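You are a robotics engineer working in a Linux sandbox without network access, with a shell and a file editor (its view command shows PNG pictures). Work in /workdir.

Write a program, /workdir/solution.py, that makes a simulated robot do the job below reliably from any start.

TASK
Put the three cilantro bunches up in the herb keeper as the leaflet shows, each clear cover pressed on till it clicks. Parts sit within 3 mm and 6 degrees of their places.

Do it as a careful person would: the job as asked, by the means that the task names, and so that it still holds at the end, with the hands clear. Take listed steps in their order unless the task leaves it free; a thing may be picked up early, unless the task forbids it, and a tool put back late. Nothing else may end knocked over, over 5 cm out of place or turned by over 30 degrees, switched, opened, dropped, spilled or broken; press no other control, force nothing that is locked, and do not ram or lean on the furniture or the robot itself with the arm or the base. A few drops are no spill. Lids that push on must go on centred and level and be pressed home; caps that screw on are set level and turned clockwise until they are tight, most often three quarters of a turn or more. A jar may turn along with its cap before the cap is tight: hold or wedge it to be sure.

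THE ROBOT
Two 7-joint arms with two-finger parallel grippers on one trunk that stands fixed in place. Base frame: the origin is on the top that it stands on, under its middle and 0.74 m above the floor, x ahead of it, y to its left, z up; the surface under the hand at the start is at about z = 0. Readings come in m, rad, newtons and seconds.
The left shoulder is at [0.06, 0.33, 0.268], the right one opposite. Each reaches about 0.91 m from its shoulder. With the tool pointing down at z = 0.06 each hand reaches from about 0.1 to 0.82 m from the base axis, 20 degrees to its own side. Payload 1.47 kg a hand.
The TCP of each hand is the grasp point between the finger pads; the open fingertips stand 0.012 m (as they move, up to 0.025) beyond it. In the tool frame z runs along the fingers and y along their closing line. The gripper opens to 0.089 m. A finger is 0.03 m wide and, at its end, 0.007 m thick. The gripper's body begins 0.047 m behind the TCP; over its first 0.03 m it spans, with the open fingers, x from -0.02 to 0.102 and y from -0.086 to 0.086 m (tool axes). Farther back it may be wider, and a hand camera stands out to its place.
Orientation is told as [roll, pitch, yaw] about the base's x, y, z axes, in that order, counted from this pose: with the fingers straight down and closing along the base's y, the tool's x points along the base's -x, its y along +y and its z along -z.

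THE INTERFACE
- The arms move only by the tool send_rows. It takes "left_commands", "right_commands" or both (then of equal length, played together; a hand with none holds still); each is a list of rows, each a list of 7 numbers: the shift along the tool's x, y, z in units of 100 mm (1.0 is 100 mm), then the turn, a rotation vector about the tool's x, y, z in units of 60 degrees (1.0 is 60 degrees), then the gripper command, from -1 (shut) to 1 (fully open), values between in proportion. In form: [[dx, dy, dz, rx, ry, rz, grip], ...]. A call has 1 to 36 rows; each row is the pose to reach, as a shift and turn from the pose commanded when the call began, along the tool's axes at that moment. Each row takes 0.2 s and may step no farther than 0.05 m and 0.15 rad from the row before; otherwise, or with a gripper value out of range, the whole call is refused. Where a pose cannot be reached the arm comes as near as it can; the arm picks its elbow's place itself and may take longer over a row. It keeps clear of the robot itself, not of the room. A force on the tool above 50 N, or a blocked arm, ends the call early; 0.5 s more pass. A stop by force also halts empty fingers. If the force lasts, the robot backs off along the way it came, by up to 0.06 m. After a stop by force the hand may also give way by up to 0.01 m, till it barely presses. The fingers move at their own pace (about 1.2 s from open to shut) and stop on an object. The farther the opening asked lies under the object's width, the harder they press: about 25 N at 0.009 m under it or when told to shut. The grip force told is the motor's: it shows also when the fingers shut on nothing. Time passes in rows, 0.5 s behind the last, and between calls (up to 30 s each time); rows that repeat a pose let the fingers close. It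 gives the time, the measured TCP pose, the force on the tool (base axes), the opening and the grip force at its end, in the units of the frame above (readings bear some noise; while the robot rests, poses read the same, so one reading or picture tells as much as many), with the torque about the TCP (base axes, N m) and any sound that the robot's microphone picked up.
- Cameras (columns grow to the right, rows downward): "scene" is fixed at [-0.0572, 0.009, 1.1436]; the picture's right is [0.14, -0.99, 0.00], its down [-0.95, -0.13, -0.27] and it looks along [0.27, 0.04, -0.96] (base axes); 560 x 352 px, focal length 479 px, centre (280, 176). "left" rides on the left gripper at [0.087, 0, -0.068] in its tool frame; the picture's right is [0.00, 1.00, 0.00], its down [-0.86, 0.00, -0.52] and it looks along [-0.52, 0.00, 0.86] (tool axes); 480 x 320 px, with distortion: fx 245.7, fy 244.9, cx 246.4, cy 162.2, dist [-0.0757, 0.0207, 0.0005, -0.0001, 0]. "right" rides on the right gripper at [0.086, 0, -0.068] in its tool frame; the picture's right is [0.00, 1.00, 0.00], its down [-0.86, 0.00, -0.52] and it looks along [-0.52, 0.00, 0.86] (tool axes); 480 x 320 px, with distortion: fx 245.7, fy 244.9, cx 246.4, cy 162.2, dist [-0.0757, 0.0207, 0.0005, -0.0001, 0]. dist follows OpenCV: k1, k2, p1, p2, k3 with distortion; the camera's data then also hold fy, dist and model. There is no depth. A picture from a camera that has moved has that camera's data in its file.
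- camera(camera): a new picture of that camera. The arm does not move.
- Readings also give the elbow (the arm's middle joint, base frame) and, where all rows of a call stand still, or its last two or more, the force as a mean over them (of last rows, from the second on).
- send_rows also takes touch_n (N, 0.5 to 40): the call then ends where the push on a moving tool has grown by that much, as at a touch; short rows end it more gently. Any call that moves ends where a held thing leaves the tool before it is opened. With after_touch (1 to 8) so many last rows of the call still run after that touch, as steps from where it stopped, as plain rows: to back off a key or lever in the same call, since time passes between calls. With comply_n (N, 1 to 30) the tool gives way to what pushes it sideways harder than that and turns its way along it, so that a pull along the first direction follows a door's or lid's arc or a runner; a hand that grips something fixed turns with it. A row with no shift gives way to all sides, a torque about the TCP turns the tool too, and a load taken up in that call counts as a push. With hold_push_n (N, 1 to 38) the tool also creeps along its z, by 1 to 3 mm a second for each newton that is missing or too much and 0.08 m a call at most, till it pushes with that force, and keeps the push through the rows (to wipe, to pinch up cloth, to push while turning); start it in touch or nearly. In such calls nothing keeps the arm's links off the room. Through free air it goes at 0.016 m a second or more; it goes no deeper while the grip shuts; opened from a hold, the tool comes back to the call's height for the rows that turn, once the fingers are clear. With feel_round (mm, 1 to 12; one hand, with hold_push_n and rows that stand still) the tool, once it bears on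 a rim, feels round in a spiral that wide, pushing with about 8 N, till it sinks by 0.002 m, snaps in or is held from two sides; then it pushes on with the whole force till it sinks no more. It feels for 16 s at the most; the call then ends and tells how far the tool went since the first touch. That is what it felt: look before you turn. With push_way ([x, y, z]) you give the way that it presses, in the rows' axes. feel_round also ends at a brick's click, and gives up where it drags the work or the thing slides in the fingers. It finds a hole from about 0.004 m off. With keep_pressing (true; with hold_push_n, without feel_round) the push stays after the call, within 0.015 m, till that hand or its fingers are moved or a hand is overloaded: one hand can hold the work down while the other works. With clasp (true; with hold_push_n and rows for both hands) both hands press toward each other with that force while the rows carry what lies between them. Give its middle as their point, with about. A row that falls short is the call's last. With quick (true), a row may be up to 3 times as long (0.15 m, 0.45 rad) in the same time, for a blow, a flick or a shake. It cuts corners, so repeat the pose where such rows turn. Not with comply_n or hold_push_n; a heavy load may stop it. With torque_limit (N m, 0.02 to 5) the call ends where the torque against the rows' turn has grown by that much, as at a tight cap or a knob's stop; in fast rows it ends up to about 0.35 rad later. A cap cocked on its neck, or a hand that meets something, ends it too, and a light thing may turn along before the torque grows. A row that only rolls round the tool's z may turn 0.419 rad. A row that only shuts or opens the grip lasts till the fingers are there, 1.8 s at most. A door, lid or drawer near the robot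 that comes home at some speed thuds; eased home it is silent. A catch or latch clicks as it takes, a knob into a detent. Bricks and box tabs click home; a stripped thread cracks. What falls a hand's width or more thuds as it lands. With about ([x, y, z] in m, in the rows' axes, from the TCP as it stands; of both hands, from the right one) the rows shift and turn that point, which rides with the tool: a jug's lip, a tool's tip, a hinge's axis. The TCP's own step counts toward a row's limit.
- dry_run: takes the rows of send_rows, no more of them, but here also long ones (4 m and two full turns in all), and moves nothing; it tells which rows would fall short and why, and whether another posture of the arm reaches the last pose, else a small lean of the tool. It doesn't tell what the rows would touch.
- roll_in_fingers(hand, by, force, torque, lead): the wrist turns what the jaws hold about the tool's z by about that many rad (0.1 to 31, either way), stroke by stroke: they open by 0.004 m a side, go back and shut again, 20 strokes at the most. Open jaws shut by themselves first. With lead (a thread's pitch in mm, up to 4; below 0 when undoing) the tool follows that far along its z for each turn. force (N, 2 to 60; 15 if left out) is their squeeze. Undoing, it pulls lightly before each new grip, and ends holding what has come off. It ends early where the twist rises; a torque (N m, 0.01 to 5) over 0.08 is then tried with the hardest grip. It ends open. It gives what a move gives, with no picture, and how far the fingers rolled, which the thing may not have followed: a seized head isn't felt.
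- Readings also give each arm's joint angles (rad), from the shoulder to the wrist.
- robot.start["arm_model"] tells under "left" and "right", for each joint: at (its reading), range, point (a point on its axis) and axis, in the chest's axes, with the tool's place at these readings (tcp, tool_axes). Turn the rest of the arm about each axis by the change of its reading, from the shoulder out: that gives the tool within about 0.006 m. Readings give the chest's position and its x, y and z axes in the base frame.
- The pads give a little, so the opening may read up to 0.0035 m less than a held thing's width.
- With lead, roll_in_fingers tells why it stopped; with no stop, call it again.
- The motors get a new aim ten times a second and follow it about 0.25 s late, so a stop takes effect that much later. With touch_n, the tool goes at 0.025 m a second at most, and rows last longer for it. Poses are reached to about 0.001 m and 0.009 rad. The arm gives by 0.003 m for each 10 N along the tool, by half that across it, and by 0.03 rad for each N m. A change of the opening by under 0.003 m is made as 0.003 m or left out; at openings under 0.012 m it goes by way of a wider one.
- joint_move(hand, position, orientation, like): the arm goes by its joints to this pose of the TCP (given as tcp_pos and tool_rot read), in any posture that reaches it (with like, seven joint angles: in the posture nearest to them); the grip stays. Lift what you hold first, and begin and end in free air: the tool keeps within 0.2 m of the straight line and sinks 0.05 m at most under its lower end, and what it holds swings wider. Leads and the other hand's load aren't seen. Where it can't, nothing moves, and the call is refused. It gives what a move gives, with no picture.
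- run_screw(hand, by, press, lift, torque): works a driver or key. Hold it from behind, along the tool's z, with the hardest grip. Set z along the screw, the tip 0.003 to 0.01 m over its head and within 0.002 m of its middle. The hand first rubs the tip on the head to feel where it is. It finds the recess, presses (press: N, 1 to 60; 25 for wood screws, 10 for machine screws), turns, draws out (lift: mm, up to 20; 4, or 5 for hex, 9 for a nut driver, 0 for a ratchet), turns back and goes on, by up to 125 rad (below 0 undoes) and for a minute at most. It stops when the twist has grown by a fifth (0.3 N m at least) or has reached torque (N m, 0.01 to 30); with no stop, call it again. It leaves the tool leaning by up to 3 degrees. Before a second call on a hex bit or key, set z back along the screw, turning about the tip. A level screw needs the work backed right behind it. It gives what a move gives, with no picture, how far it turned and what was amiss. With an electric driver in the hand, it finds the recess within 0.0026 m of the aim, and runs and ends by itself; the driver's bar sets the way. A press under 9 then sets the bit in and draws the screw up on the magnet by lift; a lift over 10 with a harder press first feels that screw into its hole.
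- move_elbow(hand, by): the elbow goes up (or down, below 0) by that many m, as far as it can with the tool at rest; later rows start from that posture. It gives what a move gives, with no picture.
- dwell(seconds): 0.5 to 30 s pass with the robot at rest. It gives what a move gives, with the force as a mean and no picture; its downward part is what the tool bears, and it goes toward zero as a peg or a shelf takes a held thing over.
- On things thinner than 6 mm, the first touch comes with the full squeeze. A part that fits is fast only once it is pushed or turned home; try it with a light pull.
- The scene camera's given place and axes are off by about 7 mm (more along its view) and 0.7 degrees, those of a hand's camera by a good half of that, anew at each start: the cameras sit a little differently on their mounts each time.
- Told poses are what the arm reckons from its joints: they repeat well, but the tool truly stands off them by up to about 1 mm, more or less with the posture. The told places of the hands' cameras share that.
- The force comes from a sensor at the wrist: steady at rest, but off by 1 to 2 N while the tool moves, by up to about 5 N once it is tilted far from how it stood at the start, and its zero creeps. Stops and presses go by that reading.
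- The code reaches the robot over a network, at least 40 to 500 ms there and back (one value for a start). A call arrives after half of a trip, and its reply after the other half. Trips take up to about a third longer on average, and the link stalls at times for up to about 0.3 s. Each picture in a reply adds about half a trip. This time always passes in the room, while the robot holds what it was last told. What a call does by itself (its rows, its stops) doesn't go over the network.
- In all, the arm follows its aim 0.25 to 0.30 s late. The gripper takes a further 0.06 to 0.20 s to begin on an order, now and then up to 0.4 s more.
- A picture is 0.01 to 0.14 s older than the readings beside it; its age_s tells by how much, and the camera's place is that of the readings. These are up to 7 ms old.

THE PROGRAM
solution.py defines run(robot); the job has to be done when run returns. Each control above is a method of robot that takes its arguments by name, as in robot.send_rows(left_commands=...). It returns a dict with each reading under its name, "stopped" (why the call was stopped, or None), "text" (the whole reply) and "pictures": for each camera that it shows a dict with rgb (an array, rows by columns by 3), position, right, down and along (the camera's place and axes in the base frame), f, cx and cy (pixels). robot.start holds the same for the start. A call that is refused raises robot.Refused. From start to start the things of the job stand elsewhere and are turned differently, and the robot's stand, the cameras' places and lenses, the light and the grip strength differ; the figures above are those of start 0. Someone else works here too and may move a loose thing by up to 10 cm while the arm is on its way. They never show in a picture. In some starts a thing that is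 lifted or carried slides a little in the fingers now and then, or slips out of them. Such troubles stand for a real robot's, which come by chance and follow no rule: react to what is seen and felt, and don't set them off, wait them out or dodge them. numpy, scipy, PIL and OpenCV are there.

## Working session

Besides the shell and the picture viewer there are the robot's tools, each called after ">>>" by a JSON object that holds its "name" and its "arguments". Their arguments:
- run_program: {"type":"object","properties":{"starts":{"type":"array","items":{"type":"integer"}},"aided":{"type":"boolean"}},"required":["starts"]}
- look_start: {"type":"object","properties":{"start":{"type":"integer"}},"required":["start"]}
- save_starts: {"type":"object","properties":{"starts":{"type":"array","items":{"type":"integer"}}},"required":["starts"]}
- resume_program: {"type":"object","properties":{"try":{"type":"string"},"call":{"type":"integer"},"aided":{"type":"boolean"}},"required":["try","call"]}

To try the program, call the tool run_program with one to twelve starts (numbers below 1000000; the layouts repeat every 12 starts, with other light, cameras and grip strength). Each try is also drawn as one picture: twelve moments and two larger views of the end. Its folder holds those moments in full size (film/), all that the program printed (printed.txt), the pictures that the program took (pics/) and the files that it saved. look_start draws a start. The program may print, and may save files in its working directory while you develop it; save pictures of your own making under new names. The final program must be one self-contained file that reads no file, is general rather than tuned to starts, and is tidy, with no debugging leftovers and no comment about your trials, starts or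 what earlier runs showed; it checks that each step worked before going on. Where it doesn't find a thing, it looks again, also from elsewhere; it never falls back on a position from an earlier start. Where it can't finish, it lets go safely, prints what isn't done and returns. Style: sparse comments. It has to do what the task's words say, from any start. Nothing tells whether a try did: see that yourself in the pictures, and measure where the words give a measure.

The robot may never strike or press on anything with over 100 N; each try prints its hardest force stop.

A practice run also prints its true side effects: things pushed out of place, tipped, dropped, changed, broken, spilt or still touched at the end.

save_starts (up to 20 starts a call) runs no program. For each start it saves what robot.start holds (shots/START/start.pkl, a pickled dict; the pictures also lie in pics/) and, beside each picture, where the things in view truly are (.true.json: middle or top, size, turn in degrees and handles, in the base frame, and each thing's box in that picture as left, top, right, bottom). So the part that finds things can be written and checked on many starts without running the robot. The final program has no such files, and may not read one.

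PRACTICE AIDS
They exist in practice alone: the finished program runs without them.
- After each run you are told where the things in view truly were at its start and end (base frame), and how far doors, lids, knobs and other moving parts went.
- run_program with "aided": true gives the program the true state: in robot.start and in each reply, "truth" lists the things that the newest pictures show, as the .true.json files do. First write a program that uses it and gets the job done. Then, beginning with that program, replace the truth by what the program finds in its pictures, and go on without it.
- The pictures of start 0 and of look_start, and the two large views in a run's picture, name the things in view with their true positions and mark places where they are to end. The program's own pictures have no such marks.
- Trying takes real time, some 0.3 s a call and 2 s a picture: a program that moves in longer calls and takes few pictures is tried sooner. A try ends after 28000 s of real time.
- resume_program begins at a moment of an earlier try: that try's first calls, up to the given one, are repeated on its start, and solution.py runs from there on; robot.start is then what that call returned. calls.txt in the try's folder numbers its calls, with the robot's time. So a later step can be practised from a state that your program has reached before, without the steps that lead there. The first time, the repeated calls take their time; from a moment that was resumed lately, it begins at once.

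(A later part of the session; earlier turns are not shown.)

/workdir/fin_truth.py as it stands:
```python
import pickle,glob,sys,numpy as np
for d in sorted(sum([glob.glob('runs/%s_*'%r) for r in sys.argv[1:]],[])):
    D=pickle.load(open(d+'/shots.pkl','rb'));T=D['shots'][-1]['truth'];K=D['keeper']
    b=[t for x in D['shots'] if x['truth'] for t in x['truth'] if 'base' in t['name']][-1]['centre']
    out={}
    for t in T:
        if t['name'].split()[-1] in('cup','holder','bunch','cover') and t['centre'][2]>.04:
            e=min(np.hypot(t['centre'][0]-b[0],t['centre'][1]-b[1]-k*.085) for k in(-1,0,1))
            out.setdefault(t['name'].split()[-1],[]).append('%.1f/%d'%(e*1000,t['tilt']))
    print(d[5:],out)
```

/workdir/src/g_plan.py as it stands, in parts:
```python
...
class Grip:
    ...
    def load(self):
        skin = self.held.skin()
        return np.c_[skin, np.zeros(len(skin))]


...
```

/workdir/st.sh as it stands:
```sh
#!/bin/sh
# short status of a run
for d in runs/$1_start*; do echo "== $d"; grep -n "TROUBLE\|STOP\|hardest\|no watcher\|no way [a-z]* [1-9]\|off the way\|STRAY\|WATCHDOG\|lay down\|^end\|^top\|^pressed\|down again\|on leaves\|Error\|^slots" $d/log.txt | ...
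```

>>> {"name": "run_program", "arguments": {"starts": [256,257,258,259,260,261,262,263], "aided": true}}

```text
start 256: the program ran to its end; ended at 1159 s after 499 calls; force stops 0; side effects: none; picture: runs/038_start256/film.png
truly, at the start (base frame, m): keeper cup middle [0.193, 0.099, 0.035], turned -99.0 degrees; stem holder middle [0.413, 0.129, 0.028], turned 25.0 degrees; cilantro bunch middle [0.285, -0.311, 0.03], turned -85.0 degrees; keeper cup middle [0.26, 0.226, 0.039], turned -90.0 degrees; stem holder middle [0.339, 0.329, 0.028], turned -13.0 degrees; cilantro bunch middle [0.291, -0.386, 0.03], turned -85.0 degrees; keeper cup middle [0.227, 0.312, 0.039], turned 134.0 degrees; stem holder middle [0.436, 0.336, 0.023], turned 54.0 degrees; cilantro bunch middle [0.298, -0.461, 0.03], turned -85.0 degrees; clear cover middle [0.413, -0.286, 0.038], turned 57.0 degrees; clear cover middle [0.469, -0.366, 0.038], turned -166.0 degrees; clear cover middle [0.484, -0.48, 0.038], turned -43.0 degrees; herb keeper base middle [0.35, -0.074, 0.016], turned -90.0 degrees; herb keeper leaflet middle [0.584, 0.059, 0.133], turned -91.0 degrees; cup board middle [0.315, 0.226, 0.005], turned -90.0 degrees; herb board middle [0.344, -0.381, 0.011], turned -85.0 degrees
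truly, at the end (base frame, m): keeper cup middle [0.35, -0.073, 0.043], turned -100.0 degrees; stem holder middle [0.35, -0.158, 0.064], turned 25.0 degrees; cilantro bunch middle [0.349, -0.073, 0.09], turned 42.0 degrees; keeper cup middle [0.351, -0.159, 0.043], turned -90.0 degrees; stem holder middle [0.35, 0.011, 0.064], turned -119.0 degrees; cilantro bunch middle [0.351, -0.157, 0.09], turned 42.0 degrees; keeper cup middle [0.35, 0.011, 0.043], turned -46.0 degrees; stem holder middle [0.351, -0.073, 0.064], turned 71.0 degrees; cilantro bunch middle [0.35, 0.01, 0.09], turned 31.0 degrees; clear cover middle [0.35, -0.073, 0.118], turned 53.0 degrees; clear cover middle [0.35, 0.011, 0.118], turned -140.0 degrees; clear cover middle [0.351, -0.159, 0.118], turned -51.0 degrees; herb board middle [0.344, -0.382, 0.011], turned -85.0 degrees; cup board middle [0.315, 0.226, 0.005], turned -90.0 degrees
Done: all three covers clicked.

start 257: the program ran to its end; ended at 1180 s after 471 calls; force stops 0; side effects: none; picture: runs/038_start257/film.png
truly, at the start (base frame, m): keeper cup middle [0.231, 0.113, 0.039], turned 112.0 degrees; stem holder middle [0.313, 0.107, 0.028], turned -21.0 degrees; cilantro bunch middle [0.242, -0.289, 0.03], turned -90.0 degrees; keeper cup middle [0.19, 0.233, 0.039], turned 111.0 degrees; stem holder middle [0.289, 0.25, 0.028], turned 82.0 degrees; cilantro bunch middle [0.242, -0.364, 0.03], turned -90.0 degrees; keeper cup middle [0.224, 0.349, 0.039], turned 42.0 degrees; stem holder middle [0.363, 0.256, 0.028], turned -91.0 degrees; cilantro bunch middle [0.242, -0.439, 0.03], turned -90.0 degrees; clear cover middle [0.2, -0.191, 0.033], turned 149.0 degrees; clear cover middle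 [0.416, -0.17, 0.028], turned -62.0 degrees; herb keeper base middle [0.3, -0.074, 0.016], turned -90.0 degrees; herb keeper leaflet middle [0.542, 0.205, 0.133], turned -83.0 degrees; glass lid middle [0.33, 0.73, 0.2], turned -86.0 degrees; ladle middle [0.575, 0.67, 0.204], turned 94.0 degrees; cup board middle [0.268, 0.228, 0.005], turned -87.0 degrees
truly, at the end (base frame, m): keeper cup middle [0.3, -0.159, 0.043], turned 113.0 degrees; stem holder middle [0.299, -0.159, 0.064], turned -30.0 degrees; cilantro bunch middle [0.299, -0.159, 0.09], turned 46.0 degrees; keeper cup middle [0.3, 0.012, 0.043], turned 79.0 degrees; stem holder middle [0.3, 0.011, 0.064], turned 79.0 degrees; cilantro bunch middle [0.3, -0.074, 0.09], turned 62.0 degrees; keeper cup middle [0.3, -0.074, 0.043], turned 88.0 degrees; stem holder middle [0.3, -0.073, 0.064], turned -84.0 degrees; cilantro bunch middle [0.3, 0.01, 0.09], turned 49.0 degrees; clear cover middle [0.3, -0.074, 0.118], turned 34.0 degrees; clear cover middle [0.3, 0.012, 0.118], turned -60.0 degrees; clear cover middle [0.3, -0.159, 0.118], turned -46.0 degrees; herb board middle [0.295, -0.364, 0.011], turned -90.0 degrees; cup board middle [0.268, 0.228, 0.005], turned -87.0 degrees
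Done: all three covers clicked.

start 258: the program ran to its end; ended at 1632 s after 641 calls; force stops 0; side effects: none; picture: runs/038_start258/film.png
truly, at the start (base frame, m): keeper cup middle [0.307, 0.216, 0.039], turned 57.0 degrees; stem holder middle [0.338, 0.139, 0.028], turned -3.0 degrees; cilantro bunch middle [0.296, -0.321, 0.03], turned -92.0 degrees; keeper cup middle [0.156, 0.215, 0.026], turned 99.0 degrees; stem holder middle [0.416, 0.105, 0.028], turned 79.0 degrees; cilantro bunch middle [0.293, -0.396, 0.03], turned -92.0 degrees; stem holder middle [0.395, 0.308, 0.028], turned 35.0 degrees; cilantro bunch middle [0.29, -0.47, 0.03], turned -92.0 degrees; clear cover middle [0.458, -0.285, 0.038], turned -169.0 degrees; clear cover middle [0.48, -0.41, 0.038], turned 173.0 degrees; clear cover middle [0.416, -0.479, 0.038], turned 39.0 degrees; herb keeper leaflet middle [0.584, 0.059, 0.133], turned -95.0 degrees; herb keeper base middle [0.35, -0.074, 0.016], turned -90.0 degrees; glass lid middle [0.38, 0.73, 0.2], turned -86.0 degrees; cup board middle [0.315, 0.226, 0.005], turned -90.0 degrees; ladle middle [0.625, 0.67, 0.204], turned 94.0 degrees
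truly, at the end (base frame, m): keeper cup middle [0.35, -0.159, 0.043], turned 50.0 degrees; stem holder middle [0.35, 0.012, 0.064], turned 0.0 degrees; cilantro bunch middle [0.35, -0.158, 0.09], turned 174.0 degrees; keeper cup middle [0.35, 0.012, 0.043], turned -124.0 degrees; stem holder middle [0.35, -0.073, 0.064], turned 70.0 degrees; cilantro bunch middle [0.35, -0.074, 0.09], turned 38.0 degrees; keeper cup middle [0.351, -0.073, 0.043], turned 105.0 degrees; stem holder middle [0.35, -0.158, 0.064], turned 45.0 degrees; cilantro bunch middle [0.349, 0.012, 0.09], turned 31.0 degrees; clear cover middle [0.35, -0.159, 0.118], turned -18.0 degrees; clear cover middle [0.35, 0.012, 0.118], turned -163.0 degrees; clear cover middle [0.351, -0.073, 0.118], turned -49.0 degrees; herb board middle [0.346, -0.398, 0.011], turned -92.0 degrees; cup board middle [0.315, 0.226, 0.005], turned -90.0 degrees
truly, parts that move: top right island unit drawer slides from 0 (shut) to 475 (open) mm: 0 at the start, 0 to 0 on the way, 0 at the end; second right island unit drawer slides from 0 (shut) to 475 (open) mm: 0 at the start, 0 to 0 on the way, 0 at the end
Done: all three covers clicked.

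start 259: the program ran to its end; ended at 940 s after 459 calls; force stops 0; side effects: none; picture: runs/038_start259/film.png
truly, at the start (base frame, m): keeper cup middle [0.408, 0.253, 0.039], turned 0.0 degrees; stem holder middle [0.335, 0.146, 0.028], turned -123.0 degrees; cilantro bunch middle [0.302, -0.281, 0.03], turned -98.0 degrees; keeper cup middle [0.26, 0.226, 0.039], turned -90.0 degrees; stem holder middle [0.329, 0.279, 0.028], turned -178.0 degrees; cilantro bunch middle [0.291, -0.355, 0.03], turned -98.0 degrees; keeper cup middle [0.193, 0.321, 0.035], turned -99.0 degrees; stem holder middle [0.345, 0.396, 0.022], turned -166.0 degrees; cilantro bunch middle [0.281, -0.43, 0.03], turned -98.0 degrees; clear cover middle [0.483, -0.216, 0.028], turned 158.0 degrees; clear cover middle [0.448, -0.377, 0.066], turned -98.0 degrees; clear cover middle [0.435, -0.466, 0.066], turned -98.0 degrees; herb keeper base middle [0.35, -0.074, 0.016], turned -90.0 degrees; herb keeper leaflet middle [0.62, 0.15, 0.133], turned -99.0 degrees; cup board middle [0.315, 0.226, 0.005], turned -90.0 degrees
truly, at the end (base frame, m): keeper cup middle [0.351, -0.159, 0.043], turned 0.0 degrees; stem holder middle [0.351, -0.158, 0.064], turned -116.0 degrees; cilantro bunch middle [0.352, -0.158, 0.09], turned 56.0 degrees; keeper cup middle [0.351, -0.074, 0.043], turned -100.0 degrees; stem holder middle [0.351, -0.074, 0.064], turned -178.0 degrees; cilantro bunch middle [0.351, -0.073, 0.09], turned 35.0 degrees; keeper cup middle [0.351, 0.012, 0.043], turned -11.0 degrees; stem holder middle [0.351, 0.012, 0.064], turned -108.0 degrees; cilantro bunch middle [0.351, 0.012, 0.09], turned 19.0 degrees; clear cover middle [0.351,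 -0.159, 0.118], turned -50.0 degrees; clear cover middle [0.351, -0.074, 0.118], turned -99.0 degrees; clear cover middle [0.351, 0.012, 0.118], turned -78.0 degrees; herb board middle [0.344, -0.363, 0.011], turned -98.0 degrees; cup board middle [0.315, 0.226, 0.005], turned -90.0 degrees
truly, parts that move: top right island unit drawer slides from 0 (shut) to 475 (open) mm: 0 at the start, 0 to 0 on the way, 0 at the end
Done: all three covers clicked.

start 260: the program ran to its end; ended at 902 s after 448 calls; force stops 0; side effects: none; picture: runs/038_start260/film.png
truly, at the start (base frame, m): keeper cup middle [0.24, 0.03, 0.026], turned 177.0 degrees; stem holder middle [0.36, 0.105, 0.028], turned 98.0 degrees; cilantro bunch middle [0.292, -0.289, 0.03], turned -90.0 degrees; keeper cup middle [0.222, 0.238, 0.039], turned 63.0 degrees; stem holder middle [0.385, 0.212, 0.028], turned -14.0 degrees; cilantro bunch middle [0.292, -0.364, 0.03], turned -90.0 degrees; keeper cup middle [0.266, 0.422, 0.026], turned -41.0 degrees; stem holder middle [0.427, 0.357, 0.024], turned 91.0 degrees; cilantro bunch middle [0.292, -0.439, 0.03], turned -90.0 degrees; clear cover middle [0.496, -0.14, 0.028], turned 52.0 degrees; clear cover middle [0.432, -0.352, 0.038], turned 166.0 degrees; clear cover middle [0.45, -0.454, 0.066], turned -90.0 degrees; herb keeper base middle [0.35, -0.074, 0.016], turned -90.0 degrees; glass lid middle [0.38, 0.73, 0.2], turned -86.0 degrees; herb keeper leaflet middle [0.601, 0.198, 0.133], turned -78.0 degrees; ladle middle [0.625, 0.67, 0.204], turned 94.0 degrees
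truly, at the end (base frame, m): keeper cup middle [0.35, -0.073, 0.043], turned -137.0 degrees; stem holder middle [0.35, -0.073, 0.064], turned 98.0 degrees; cilantro bunch middle [0.351, -0.159, 0.09], turned 48.0 degrees; keeper cup middle [0.35, -0.159, 0.043], turned -157.0 degrees; stem holder middle [0.35, -0.159, 0.064], turned -15.0 degrees; cilantro bunch middle [0.349, -0.072, 0.09], turned 39.0 degrees; keeper cup middle [0.35, 0.011, 0.043], turned -115.0 degrees; stem holder middle [0.351, 0.011, 0.064], turned 23.0 degrees; cilantro bunch middle [0.351, 0.011, 0.09], turned 51.0 degrees; clear cover middle [0.35, -0.073, 0.118], turned 107.0 degrees; clear cover middle [0.35, -0.159, 0.118], turned 11.0 degrees; clear cover middle [0.35, 0.011, 0.118], turned -79.0 degrees; herb board middle [0.345, -0.364, 0.011], turned -90.0 degrees; cup board middle [0.309, 0.222, 0.005], turned -93.0 degrees
truly, parts that move: top right island unit drawer slides from 0 (shut) to 475 (open) mm: 0 at the start, 0 to 0 on the way, 0 at the end
Done: all three covers clicked.

start 261: the program ran to its end; ended at 948 s after 437 calls; force stops 0; side effects: none; picture: runs/038_start261/film.png
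truly, at the start (base frame, m): keeper cup middle [0.254, 0.137, 0.039], turned -88.0 degrees; stem holder middle [0.398, 0.114, 0.028], turned 32.0 degrees; cilantro bunch middle [0.3, -0.306, 0.03], turned -92.0 degrees; keeper cup middle [0.23, 0.209, 0.039], turned -176.0 degrees; stem holder middle [0.344, 0.23, 0.028], turned 152.0 degrees; cilantro bunch middle [0.297, -0.381, 0.03], turned -92.0 degrees; keeper cup middle [0.205, 0.311, 0.039], turned 169.0 degrees; stem holder middle [0.37, 0.346, 0.028], turned -78.0 degrees; cilantro bunch middle [0.294, -0.455, 0.03], turned -92.0 degrees; clear cover middle [0.428, -0.269, 0.038], turned -7.0 degrees; clear cover middle [0.42, -0.36, 0.038], turned -109.0 degrees; clear cover middle [0.484, -0.47, 0.038], turned -32.0 degrees; herb keeper base middle [0.35, -0.074, 0.016], turned -90.0 degrees; cup board middle [0.306, 0.229, 0.005], turned -88.0 degrees; herb keeper leaflet middle [0.605, 0.159, 0.133], turned -82.0 degrees
truly, at the end (base frame, m): keeper cup middle [0.351, -0.158, 0.043], turned -33.0 degrees; stem holder middle [0.351, -0.158, 0.064], turned 21.0 degrees; cilantro bunch middle [0.349, 0.013, 0.09], turned 49.0 degrees; keeper cup middle [0.349, -0.072, 0.043], turned 124.0 degrees; stem holder middle [0.349, -0.072, 0.064], turned 139.0 degrees; cilantro bunch middle [0.349, -0.073, 0.09], turned 70.0 degrees; keeper cup middle [0.348, 0.012, 0.043], turned -166.0 degrees; stem holder middle [0.348, 0.012, 0.064], turned -75.0 degrees; cilantro bunch middle [0.351, -0.159, 0.09], turned 82.0 degrees; clear cover middle [0.349, -0.072, 0.118], turned 100.0 degrees; clear cover middle [0.351, -0.158, 0.118], turned -89.0 degrees; clear cover middle [0.348, 0.012, 0.118], turned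 139.0 degrees; herb board middle [0.35, -0.383, 0.011], turned -92.0 degrees; cup board middle [0.306, 0.229, 0.005], turned -88.0 degrees
Done: all three covers clicked.

start 262: the program ran to its end; ended at 1218 s after 571 calls; force stops 0; side effects: none; picture: runs/038_start262/film.png
truly, at the start (base frame, m): keeper cup middle [0.155, 0.063, 0.026], turned 74.0 degrees; stem holder middle [0.414, 0.121, 0.028], turned 124.0 degrees; cilantro bunch middle [0.292, -0.289, 0.03], turned -90.0 degrees; keeper cup middle [0.285, 0.227, 0.039], turned 155.0 degrees; stem holder middle [0.291, 0.121, 0.028], turned -115.0 degrees; cilantro bunch middle [0.292, -0.364, 0.03], turned -90.0 degrees; keeper cup middle [0.269, 0.395, 0.026], turned 12.0 degrees; stem holder middle [0.404, 0.324, 0.028], turned 18.0 degrees; cilantro bunch middle [0.292, -0.439, 0.03], turned -90.0 degrees; clear cover middle [0.465, -0.233, 0.038], turned -177.0 degrees; clear cover middle [0.478, -0.391, 0.038], turned -139.0 degrees; clear cover middle [0.47, -0.478, 0.038], turned 48.0 degrees; herb keeper base middle [0.35, -0.074, 0.016], turned -90.0 degrees; herb keeper leaflet middle [0.611, 0.083, 0.133], turned -100.0 degrees; cup board middle [0.311, 0.216, 0.005], turned -89.0 degrees; glass lid middle [0.38, 0.73, 0.2], turned -86.0 degrees
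truly, at the end (base frame, m): keeper cup middle [0.35, 0.011, 0.043], turned 105.0 degrees; stem holder middle [0.349, -0.158, 0.064], turned 117.0 degrees; cilantro bunch middle [0.35, -0.157, 0.09], turned 57.0 degrees; keeper cup middle [0.349, -0.159, 0.043], turned 162.0 degrees; stem holder middle [0.35, -0.074, 0.064], turned -115.0 degrees; cilantro bunch middle [0.349, -0.073, 0.09], turned 65.0 degrees; keeper cup middle [0.35, -0.074, 0.043], turned -167.0 degrees; stem holder middle [0.351, 0.011, 0.064], turned 48.0 degrees; cilantro bunch middle [0.351, 0.011, 0.09], turned 32.0 degrees; clear cover middle [0.35, -0.074, 0.118], turned -169.0 degrees; clear cover middle [0.35, 0.011, 0.118], turned 129.0 degrees; clear cover middle [0.349, -0.159, 0.118], turned -11.0 degrees; herb board middle [0.345, -0.364, 0.011], turned -90.0 degrees; cup board middle [0.311, 0.216, 0.005], turned -89.0 degrees
truly, parts that move: top right island unit drawer slides from 0 (shut) to 475 (open) mm: 0 at the start, 0 to 0 on the way, 0 at the end; second right island unit drawer slides from 0 (shut) to 475 (open) mm: 0 at the start, 0 to 0 on the way, 0 at the end
Done: all three covers clicked.

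start 263: the program ran to its end; ended at 1059 s after 491 calls; force stops 0; side effects: none; picture: runs/038_start263/film.png
truly, at the start (base frame, m): keeper cup middle [0.272, 0.11, 0.039], turned 11.0 degrees; stem holder middle [0.389, 0.108, 0.028], turned -59.0 degrees; cilantro bunch middle [0.292, -0.289, 0.03], turned -90.0 degrees; keeper cup middle [0.217, 0.192, 0.039], turned -110.0 degrees; stem holder middle [0.373, 0.376, 0.024], turned 22.0 degrees; cilantro bunch middle [0.292, -0.364, 0.03], turned -90.0 degrees; keeper cup middle [0.26, 0.416, 0.026], turned 167.0 degrees; stem holder middle [0.345, 0.295, 0.028], turned 89.0 degrees; cilantro bunch middle [0.292, -0.439, 0.03], turned -90.0 degrees; clear cover middle [0.465, -0.262, 0.038], turned 147.0 degrees; clear cover middle [0.438, -0.382, 0.038], turned -174.0 degrees; clear cover middle [0.472, -0.479, 0.038], turned -45.0 degrees; herb keeper base middle [0.35, -0.074, 0.016], turned -90.0 degrees; cup board middle [0.319, 0.229, 0.005], turned -91.0 degrees; herb keeper leaflet middle [0.608, 0.129, 0.133], turned -83.0 degrees
truly, at the end (base frame, m): keeper cup middle [0.35, -0.073, 0.043], turned 41.0 degrees; stem holder middle [0.349, -0.158, 0.064], turned -77.0 degrees; cilantro bunch middle [0.349, -0.157, 0.09], turned 74.0 degrees; keeper cup middle [0.35, -0.158, 0.043], turned -110.0 degrees; stem holder middle [0.35, 0.01, 0.064], turned -147.0 degrees; cilantro bunch middle [0.35, -0.074, 0.09], turned 57.0 degrees; keeper cup middle [0.35, 0.011, 0.043], turned -5.0 degrees; stem holder middle [0.35, -0.074, 0.064], turned 87.0 degrees; cilantro bunch middle [0.349, 0.012, 0.09], turned 34.0 degrees; clear cover middle [0.35, -0.073, 0.118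], turned 1.0 degrees; clear cover middle [0.35, -0.158, 0.118], turned 69.0 degrees; clear cover middle [0.35, 0.011, 0.118], turned 91.0 degrees; herb board middle [0.345, -0.364, 0.011], turned -90.0 degrees; cup board middle [0.319, 0.228, 0.005], turned -91.0 degrees
truly, parts that move: top right island unit drawer slides from 0 (shut) to 475 (open) mm: 0 at the start, 0 to 0 on the way, 0 at the end; second right island unit drawer slides from 0 (shut) to 475 (open) mm: 0 at the start, 0 to 0 on the way, 0 at the end
Done: all three covers clicked.
```

```bash
cd /workdir; cp -r src src_v10; ./st.sh 038 200 | grep -v "it sank and bears"; python3 fin_truth.py 038; grep -h "^swirl" runs/038*/log.txt | cut -c1-150
```

```text
== runs/038_start256
271:TROUBLE the stem holder could not be gripped [0.339, 0.3295, 0.029]
363:lay down [0.58, -0.33, 0.0035] [0.0, 0.0, 1.0]
645:down again [0.4, 0.8, 2.0] [-2.2, 1.1, 2.2]
695:top cover [0.8, -0.0, 1.5]
700:pressed [2.8, 1.3, 0.5]
715:slots [4, 4, 4]
718:end cpu 101.288 MB 336 t 1158.4
== runs/038_start257
138:down again [0.0, 1.4, -0.4] [-0.3, 0.1, 0.5]
187:down again [-0.3, 1.6, -1.9] [-1.4, 2.2, 8.7]
204:TROUBLE the cup could not be gripped [0.1893, 0.2345, 0.0409]
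341:down again [1.3, 1.9, -2.1] [0.0, 1.2, 1.0]
376:down again [-0.3, 1.0, -1.7] [-0.1, 1.1, 0.9]
621:down again [5.3, 0.8, 0.4] [-2.4, 1.2, 2.4]
672:slots [4, 4, 4]
675:end cpu 83.534 MB 332 t 1179.6
== runs/038_start258
178:lay down [0.28, 0.25, 0.038] [1.0, 0.0, 0.0]
206:  STOP call 133 send_rows stopped in row 11 (left hand): the held thing left the tool; the commanded pose is now the measured one [1.515, -0.717, -1.206, 2.433, -0.36, 1.529, -2.424] [-0.45, -0.84
207:TROUBLE the cup slipped out of the fingers [0.279, 0.2584, 0.1633]
261:down again [-7.3, -3.3, 17.1] [-0.3, 0.0, 1.6]
281:down again [0.7, 0.7, -1.3] [3.7, -0.2, 9.7]
316:lay down [0.2, -0.17, 0.029] [0.0, 0.0, 1.0]
361:down again [-0.0, 0.4, -1.5] [5.4, -0.5, 7.9]
513:down again [-0.1, 3.6, -2.1] [0.3, -2.1, 9.3]
574:lay down [0.58, -0.37, 0.0035] [0.0, 0.0, 1.0]
609:TROUBLE the bunch could not be gripped [0.2838, -0.32, 0.0305]
648:  STRAY [0.1, 0.1, 0.3, 2.3, 1.1, 1.3, 0.7] [-0.8, -0.0, 1.2, 2.3, 1.2, 1.4, 0.7] [-0.5, -0.0, 0.8, 2.3, 1.2, 1.4, 0.7]
649:off the way right 1
773:TROUBLE the bunch does not show between the fingers None
778:lay down [0.19, -0.17, 0.021] [1.0, 0.0, 0.0]
799:slots [3, 3, 2]
1007:slots [4, 4, 4]
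1010:end cpu 161.9687 MB 364 t 1632.2
== runs/038_start259
345:lay down [0.32, 0.187, 0.0334] [1.0, 0.0, 0.0]
397:down again [-0.6896, 0.0851, -0.9328] [5.0, 2.0, 6.0]
560:  STRAY [0.4, -0.1, -0.7, 2.3, 0.6, 1.1, -2.0] [0.9, 0.0, -1.2, 2.2, 0.5, 1.1, -1.1] [0.4, 0.0, -0.7, 2.2, 0.5, 1.1, -1.1]
561:off the way right 1
563:  STRAY [0.4, 0.0, -0.7, 2.2, 0.5, 1.1, -1.1] [0.9, 0.0, -1.2, 2.2, 0.5, 1.1, -1.1] [0.4, 0.0, -0.7, 2.2, 0.5, 1.1, -1.1]
564:off the way right 1
566:  STRAY [0.4, 0.0, -0.7, 2.2, 0.5, 1.1, -1.1] [0.9, 0.0, -1.2, 2.2, 0.5, 1.1, -1.1] [0.4, 0.0, -0.7, 2.2, 0.5, 1.1, -1.1]
567:off the way right 1
568:no way right 13
710:slots [4, 4, 4]
713:end cpu 84.0326 MB 339 t 939.6
== runs/038_start260
174:  STOP call 111 send_rows stopped in row 7 (left hand): the held thing left the tool; the commanded pose is now the measured one [1.306, 0.358, -0.108, 1.986, -0.195, 1.447, 2.859] [0.058, -0.819,
175:TROUBLE the cup slipped out of the fingers [0.2399, 0.0302, 0.0942]
236:lay down [0.2, 0.01, 0.028] [1.0, 0.0, 0.0]
279:down again [1.9, -1.4, 0.6] [-1.0, 0.0, 1.1]
692:slots [4, 4, 4]
695:end cpu 80.451 MB 338 t 901.8
== runs/038_start261
198:down again [0.4, 0.6, -3.2] [-7.5, 5.4, 11.7]
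246:down again [0.2, 1.6, -4.7] [1.0, 1.9, 7.0]
344:lay down [0.58, -0.43, 0.0035] [0.0, 0.0, 1.0]
681:slots [4, 4, 4]
684:end cpu 85.3886 MB 332 t 948.3
== runs/038_start262
195:lay down [0.28, 0.25, 0.038] [1.0, 0.0, 0.0]
245:down again [-0.4, -3.4, -3.5] [4.6, -2.4, 6.0]
279:lay down [0.28, 0.25, 0.038] [1.0, 0.0, 0.0]
377:down again [-1.2, 0.6, -2.5] [-5.5, -6.5, 7.7]
457:no way right 1
493:lay down [0.58, -0.37, 0.0035] [0.0, 0.0, 1.0]
853:slots [4, 4, 4]
856:end cpu 128.8559 MB 359 t 1217.8
== runs/038_start263
133:down again [-0.7, -0.7, -1.8] [6.6, 3.3, 7.9]
213:lay down [0.28, 0.167, 0.038] [1.0, 0.0, 0.0]
299:down again [-2.0, 0.9, -4.5] [4.3, -6.9, 6.5]
405:lay down [0.58, -0.353, 0.0035] [0.0, 0.0, 1.0]
721:slots [4, 4, 4]
724:end cpu 94.4277 MB 335 t 1059.1
038_start256 {'cup': ['1.0/0', '1.0/0', '0.0/0'], 'holder': ['1.0/0', '0.0/0', '1.4/0'], 'bunch': ['1.4/0', '2.2/0', '1.0/0'], 'cover': ['1.0/0', '0.0/0', '1.0/0']}
038_start257 {'cup': ['1.0/0', '1.4/0', '1.0/0'], 'holder': ['0.0/0', '1.0/0', '1.4/0'], 'bunch': ['0.0/0', '1.0/0', '1.4/0'], 'cover': ['1.0/0', '1.4/0', '1.0/0']}
038_start258 {'cup': ['0.0/0', '1.0/0', '1.4/0'], 'holder': ['1.0/0', '1.0/0', '1.0/0'], 'bunch': ['1.0/0', '0.0/0', '1.4/0'], 'cover': ['0.0/0', '1.0/0', '1.4/0']}
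038_start259 {'cup': ['0.0/0', '0.0/0', '1.0/0'], 'holder': ['1.0/0', '0.0/0', '1.0/0'], 'bunch': ['1.4/0', '1.0/0', '1.0/0'], 'cover': ['0.0/0', '0.0/0', '1.0/0']}
038_start260 {'cup': ['1.0/0', '0.0/0', '0.0/0'], 'holder': ['1.0/0', '0.0/0', '1.0/0'], 'bunch': ['1.0/0', '2.2/0', '1.0/0'], 'cover': ['1.0/0', '0.0/0', '0.0/0']}
038_start261 {'cup': ['2.0/0', '1.0/0', '1.0/0'], 'holder': ['2.0/0', '1.0/0', '1.0/0'], 'bunch': ['1.0/0', '0.0/0', '2.2/0'], 'cover': ['1.0/0', '2.0/0', '1.0/0']}
038_start262 {'cup': ['0.0/0', '1.0/0', '0.0/0'], 'holder': ['1.4/0', '0.0/0', '1.0/0'], 'bunch': ['2.0/0', '1.4/0', '1.0/0'], 'cover': ['0.0/0', '0.0/0', '1.0/0']}
038_start263 {'cup': ['1.0/0', '1.0/0', '0.0/0'], 'holder': ['1.4/0', '1.0/0', '0.0/0'], 'bunch': ['2.2/0', '0.0/0', '1.4/0'], 'cover': ['1.0/0', '1.0/0', '0.0/0']}
swirl None [0.4441, 0.4531, 0.3587] [-0.9, 0.8, -0.5]
swirl None [-0.0549, 0.3798, -0.1223] [-2.3, 1.2, 0.6]
swirl None [0.8194, 0.456, -0.1167] [-1.3, -0.6, 1.7]
swirl None [0.0943, 0.4845, -0.1261] [-1.8, 0.7, 0.7]
swirl None [-0.3782, 0.4733, -0.115] [-1.5, 1.7, 1.0]
swirl None [0.4894, 0.2688, 0.3291] [-2.5, 2.5, 0.4]
swirl None [0.5812, 0.3015, 0.3748] [0.0, -0.2, -0.7]
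swirl None [0.4538, 0.0023, 0.4057] [0.7, -0.9, -1.6]
swirl None [-0.0523, -0.0268, -0.1877] [1.0, -1.2, -1.4]
swirl None [-0.1809, 0.9823, -0.155] [0.4, 0.6, -0.6]
swirl None [0.4101, 0.0364, 0.0109] [0.3, 1.1, -0.3]
swirl None [0.4064, 0.3149, 0.0305] [-0.1, 1.6, -0.1]
swirl None [-0.2566, 0.4162, -0.1709] [0.0, -0.5, -0.7]
swirl None [0.3123, -0.2594, 0.207] [0.3, -0.7, -1.2]
swirl None [0.2486, -0.1164, -0.3762] [0.5, 1.2, -1.7]
swirl None [0.1823, 0.7831, -0.031] [0.3, 0.9, -0.6]
swirl None [-0.0319, 0.2121, -0.3799] [0.8, 1.3, 0.3]
swirl None [0.0692, 0.0794, -0.3756] [0.4, 0.4, -0.8]
swirl None [0.6595, -0.1252, -0.0377] [-0.9, -1.5, -0.7]
swirl None [0.4519, 0.3198, 0.061] [-0.8, -1.5, -1.4]
swirl None [-0.2294, 0.0873, 0.0543] [-0.4, -2.2, -0.3]
swirl None [0.2791, -0.2107, -0.0698] [-0.1, -0.5, -0.8]
swirl None [0.2268, 0.252, -0.5292] [0.2, -0.2, -1.1]
swirl None [-0.0749, 0.4669, -0.2417] [-0.1, 0.1, -1.1]
```

```bash
cd /workdir; sed -n 735,800p runs/038_start258/log.txt | cut -c1-220; echo ======; sed -n 632,716p runs/038_start256/log.txt | cut -c1-260
```

```text
way () False 1
travel right 1 miss 0.0042 t 1150.5
  pic 127 call 449
way () False 1
travel right 1 miss 0.0667 t 1154.0
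  pic 128 call 451
confirm cover [0.4194, -0.5311, 0.0366] [0.0092, 0.9999, -0.0111] 3 met 0.6897 0.6283
loose co(579,-368,3|1|0.64) co(462,-233,36|90|0.65) bu(255,-311,29|89|0.77) co(419,-531,37|91|0.69) cpu 138
way () False 1
travel right 1 miss 0.017 t 1157.5
  pic 129 call 453
way () False 1
travel right 1 miss 0.0378 t 1160.3
  pic 130 call 455
way () False 1
travel right 1 miss 0.0411 t 1165.8
  pic 131 call 458
confirm cover [0.4628, -0.2329, 0.0359] [-0.1826, -0.9828, 0.0265] 3 met 0.6425 0.7183
loose co(579,-368,3|1|0.64) bu(255,-311,29|89|0.77) co(419,-531,37|91|0.69) co(463,-233,36|88|0.64) cpu 138
  snap 12
take right bunch [0.2553, -0.3108, 0.0289] [0.9994, -0.0334, 0.0122] grip [0.0097, 0.0, 0.0173] [0.9659, 0.0, -0.2588] costs 1.4103 1.3998 R [-0.2469, 0.0083, -0.969] [0.9685, -0.0324, -0.247]
way () False 1
travel right 1 miss 0.0084 t 1171.2
  pic 132 call 461
confirm bunch [0.2545, -0.3109, 0.0295] [0.9973, -0.0395, 0.0626] 1 met 0.64 0.7232
   TRUE before bunch [0.267, -0.311, 0.03] tilt 90 est-true [-1.7, -0.2, -0.3] 88.2
at part [-0.2659, 0.1463, -0.4643] [-0.1, -0.6, -0.2]
shut 0.0112 [0.0, -0.3, 0.1]
lifted 0.0108 [-0.1, -0.4, 0.1]
way () True 1
travel right 1 miss 0.0165 t 1196.4
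put 2 1.9854 [-0.8365, 0.483, -0.2588] [-0.2241, 0.1294, 0.9659]
way () False 1
travel left 1 miss 0.0339 t 1200.0
watcher [0.417, 0.8047, 0.4226] 0.23 across 0.9989 sight 0.0198 behind 0.0891
  pic 133 call 470
  pic 134 call 471
stems -2.4878 -16.0 0.014 -0.006
TROUBLE the bunch does not show between the fingers None
way () False 1
travel left 1 miss 0.002 t 1207.5
way (0.25, 0.4, 0.6) True 2
travel right 2 miss 0.0059 t 1215.4
lay down [0.19, -0.17, 0.021] [1.0, 0.0, 0.0]
  MOVED call 479 send_rows cilantro bunch [0.203, -0.104, 0.02] 90
  NOTE call 479 heard: thud
way () False 1
travel right 1 miss 0.0182 t 1228.2
  pic 135 call 483
way () False 1
travel right 1 miss 0.0101 t 1230.8
  pic 136 call 485
way () False 1
travel right 1 miss 0.0036 t 1234.0
  pic 137 call 487
base from here [-0.4, 0.3, -1.3, -0.7] 0.6828
confirm cover [0.4627, -0.2341, 0.0362] [-0.2157, -0.9764, -0.0079] 2 met 0.739 0.6833
confirm bunch [0.19, -0.17, 0.021] [1.0, 0.0017, 0.0014] 3 met 0.0128 0.0
identify bunch [0.1897, -0.1058, 0.0193] [0.9951, 0.0666, 0.0736] 2 0.5678 met 0.6697 0.7459 1.0
loose co(579,-368,3|1|0.64) co(419,-531,37|91|0.69) co(463,-234,36|90|0.74) bu(190,-106,19|86|0.67) cpu 143
lean [-0.0616, 0.105, 0.9926] 0.7846 0.0691
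lean [-0.064, 0.103, 0.9926] 0.7501 0.0259
   TRUE put stem holder [0.349, -0.159, 0.064] tilt 0 est-true [-2.4, -1.1, -0.5] 0.8
seated stem holder 0.7427 0.7139 [-0.0018, -0.0009, -0.0005] [0.0044, -0.0131, 0.9999]
slots [3, 3, 2]
way () False 1
======
watcher [-0.5226, 0.7404, 0.4226] 0.23 across 0.8153 sight 0.0206 behind 0.0288
  pic 111 call 432
  pic 112 call 433
held fits 0.5148 0.5148 [0.0, 0.0, 0.0] 0.5293
hold [-1.3, -0.3, 0.2] 0.2359
   TRUE held cover [0.35, -0.074, 0.263] tilt 0 est-true [-1.9, 0.3, 0.4] 0.3
base from here [0.7, 0.5, 2.5, 0.0] 0.771
lean [-0.0608, 0.1054, 0.9926] 0.7269 -0.031
   TRUE leaning bunch [0.348, -0.072, 0.09] tilt 4 est-true [-0.9, 2.0, -0.3] 7.0
swirl None [-0.0549, 0.3798, -0.1223] [-2.3, 1.2, 0.6]
down [0.5, 0.4, 10.4] [-2.2, 0.9, 1.8]
  STOP call 439 send_rows stopped in row 3 (right hand): it sank and bears again, or is held from two sides; the commanded pose is now the measured one [1.395, -1.073, -1.005, 2.965, -0.08, 0.26, -2.25] [0.559, -0.4, 0.508, 2.819, -1.393, 0.637, -0.892]
push 8 {'feel_round': 5} [0.3382, -0.0728, 0.1615] [-2.7, 1.3, 2.3] the right tool went since the first touch: [-0.0006, -0.0003, -0.0078]|stopped in row 3 (right hand): it sank and bears again, or is held from two sides; the commanded pose is now the measured
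down again [0.4, 0.8, 2.0] [-2.2, 1.1, 2.2]
push 13 {} [0.338, -0.0714, 0.161] [-4.2, -1.6, 12.7] 
  NOTE call 442 heard: snap
push 20 {} [0.3383, -0.071, 0.1598] [-4.5, -2.7, 18.8] heard: snap
way () False 1
travel left 1 miss 0.0188 t 1026.4
way (0.25, 0.4, 0.6) False 2
travel right 2 miss 0.0165 t 1030.5
  pic 113 call 449
way () False 1
travel right 1 miss 0.0043 t 1032.8
  pic 114 call 451
way () False 1
travel right 1 miss 0.0391 t 1036.0
  pic 115 call 453
confirm cover [0.5197, -0.4419, 0.0363] [-0.6218, -0.7831, 0.0102] 3 met 0.7012 0.7779
loose co(520,-442,36|89|0.70) cpu 96
  snap 12
take right cover [0.5197, -0.4419, 0.0363] [-0.6218, -0.7831, 0.0102] grip [0.0845, 0.0, 0.0048] [-1.0, 0.0, -0.0] costs 2.0272 0.4517 R [-0.0064, -0.008, -0.9999] [0.6218, 0.7831, -0.0102]
way () False 1
travel right 1 miss 0.0609 t 1045.6
  pic 116 call 458
confirm cover [0.5197, -0.4418, 0.0326] [-0.625, -0.7806, -0.0046] 1 met 0.7969 0.9765
   TRUE before cover [0.489, -0.483, 0.037] tilt 90 est-true [-2.1, 0.2, -1.0] 90.1
at part [0.6262, -0.1563, 0.152] [-0.7, 1.0, 0.3]
shut 0.0547 [-0.9, 0.7, 1.0]
lifted 0.0547 [-0.8, 0.8, -0.3]
way (0.25, 0.4, 0.6) True 2
refused 0 [-2.0, -0.6, 1.5, 2.2, 0.7, 1.1, -1.8] [-1.0, -0.1, 0.8, 2.3, 0.7, 1.6, -0.9]
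travel right 2 miss 0.0202 t 1071.0
put 2 0.8317 [-0.766, 0.6428, -0.0] [0.0, -0.0, -1.0]
way () False 1
travel left 1 miss 0.0674 t 1075.2
watcher [0.6186, 0.6624, 0.4226] 0.23 across 0.9982 sight 0.0301 behind 0.0854
  pic 117 call 469
  pic 118 call 470
held fits 0.3607 0.3607 [0.0, 0.0, 0.0] 0.3301
hold [0.7329, -0.7169, 0.2811] 0.0364
   TRUE held cover [0.35, -0.16, 0.262] tilt 0 est-true [-0.0, 0.6, 1.4] 0.0
base from here [0.4231, -0.0187, -0.3864, 0.3646] 0.6819
lean [0.0105, -0.0602, 0.9981] 0.7293 0.0275
   TRUE leaning bunch [0.349, -0.162, 0.09] tilt 4 est-true [0.5, 0.9, -0.1] 3.5
swirl None [0.8194, 0.456, -0.1167] [-1.3, -0.6, 1.7]
down [0.1, 0.4, 2.4] [-1.7, -0.7, 3.2]
push 13 {} [0.3526, -0.1605, 0.1518] [-1.9, -1.3, 12.3] 
push 20 {} [0.3527, -0.1605, 0.1517] [-1.8, -0.9, 18.4] 
way () False 1
travel left 1 miss 0.0211 t 1119.2
way () False 1
travel right 1 miss 0.0187 t 1122.2
top cover [0.8, -0.0, 1.5]
push 13 {} [0.3504, -0.158, 0.1996] [-2.2, 0.4, 11.7] 
  MOVED call 486 send_rows keeper cup [0.351, -0.158, 0.043] 1
  NOTE call 486 heard: snap
push 22 {} [0.3519, -0.1576, 0.1988] [-5.0, -0.8, 22.0] heard: snap
pressed [2.8, 1.3, 0.5]
way () False 1
travel right 1 miss 0.0212 t 1143.7
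  pic 119 call 490
way () False 1
travel right 1 miss 0.0524 t 1146.7
  pic 120 call 492
way () False 1
travel right 1 miss 0.0898 t 1149.7
  pic 121 call 494
base from here [0.537, 0.3747, -0.1656, -0.4577] 0.5208
loose  cpu 101
seated cover 0.498 [0.0007, 0.0001, 0.0005] [0.0054, 0.0034, 1.0]
seated cover 0.5315 [0.0001, 0.0008, -0.0005] [0.0061, -0.0081, 0.9999]
seated cover 0.4704 [0.0013, 0.0001, 0.0006] [0.0089, -0.0083, 0.9999]
slots [4, 4, 4]
way () False 1
```

```bash
cd /workdir; cat > t13.py <<'EOF'
import pickle,sys,numpy as np
from PIL import Image
d=pickle.load(open('runs/%s/shots.pkl'%sys.argv[1],'rb'))
ims=[np.array(Image.fromarray(d['shots'][int(i)]['pic']['rgb']).resize((720,480))) for i in sys.argv[2:]]
if len(ims)%2: ims.append(0*ims[0])
Image.fromarray(np.vstack([np.hstack(ims[i:i+2]) for i in range(0,len(ims),2)])).save('v/a.png')
for i in sys.argv[2:]:
    T=d['shots'][int(i)]['truth'] or []
    print(i,[(t['centre'],t['tilt']) for t in T if 'bunch' in t['name']])
EOF
python3 t13.py 038_start258 133 134
```

```text
133 [([0.31, -0.135, 0.233], 56), ([0.347, -0.071, 0.09], 7), ([0.347, 0.015, 0.09], 7)]
134 [([0.31, -0.135, 0.233], 56), ([0.347, -0.071, 0.09], 7), ([0.347, 0.015, 0.09], 7)]
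```

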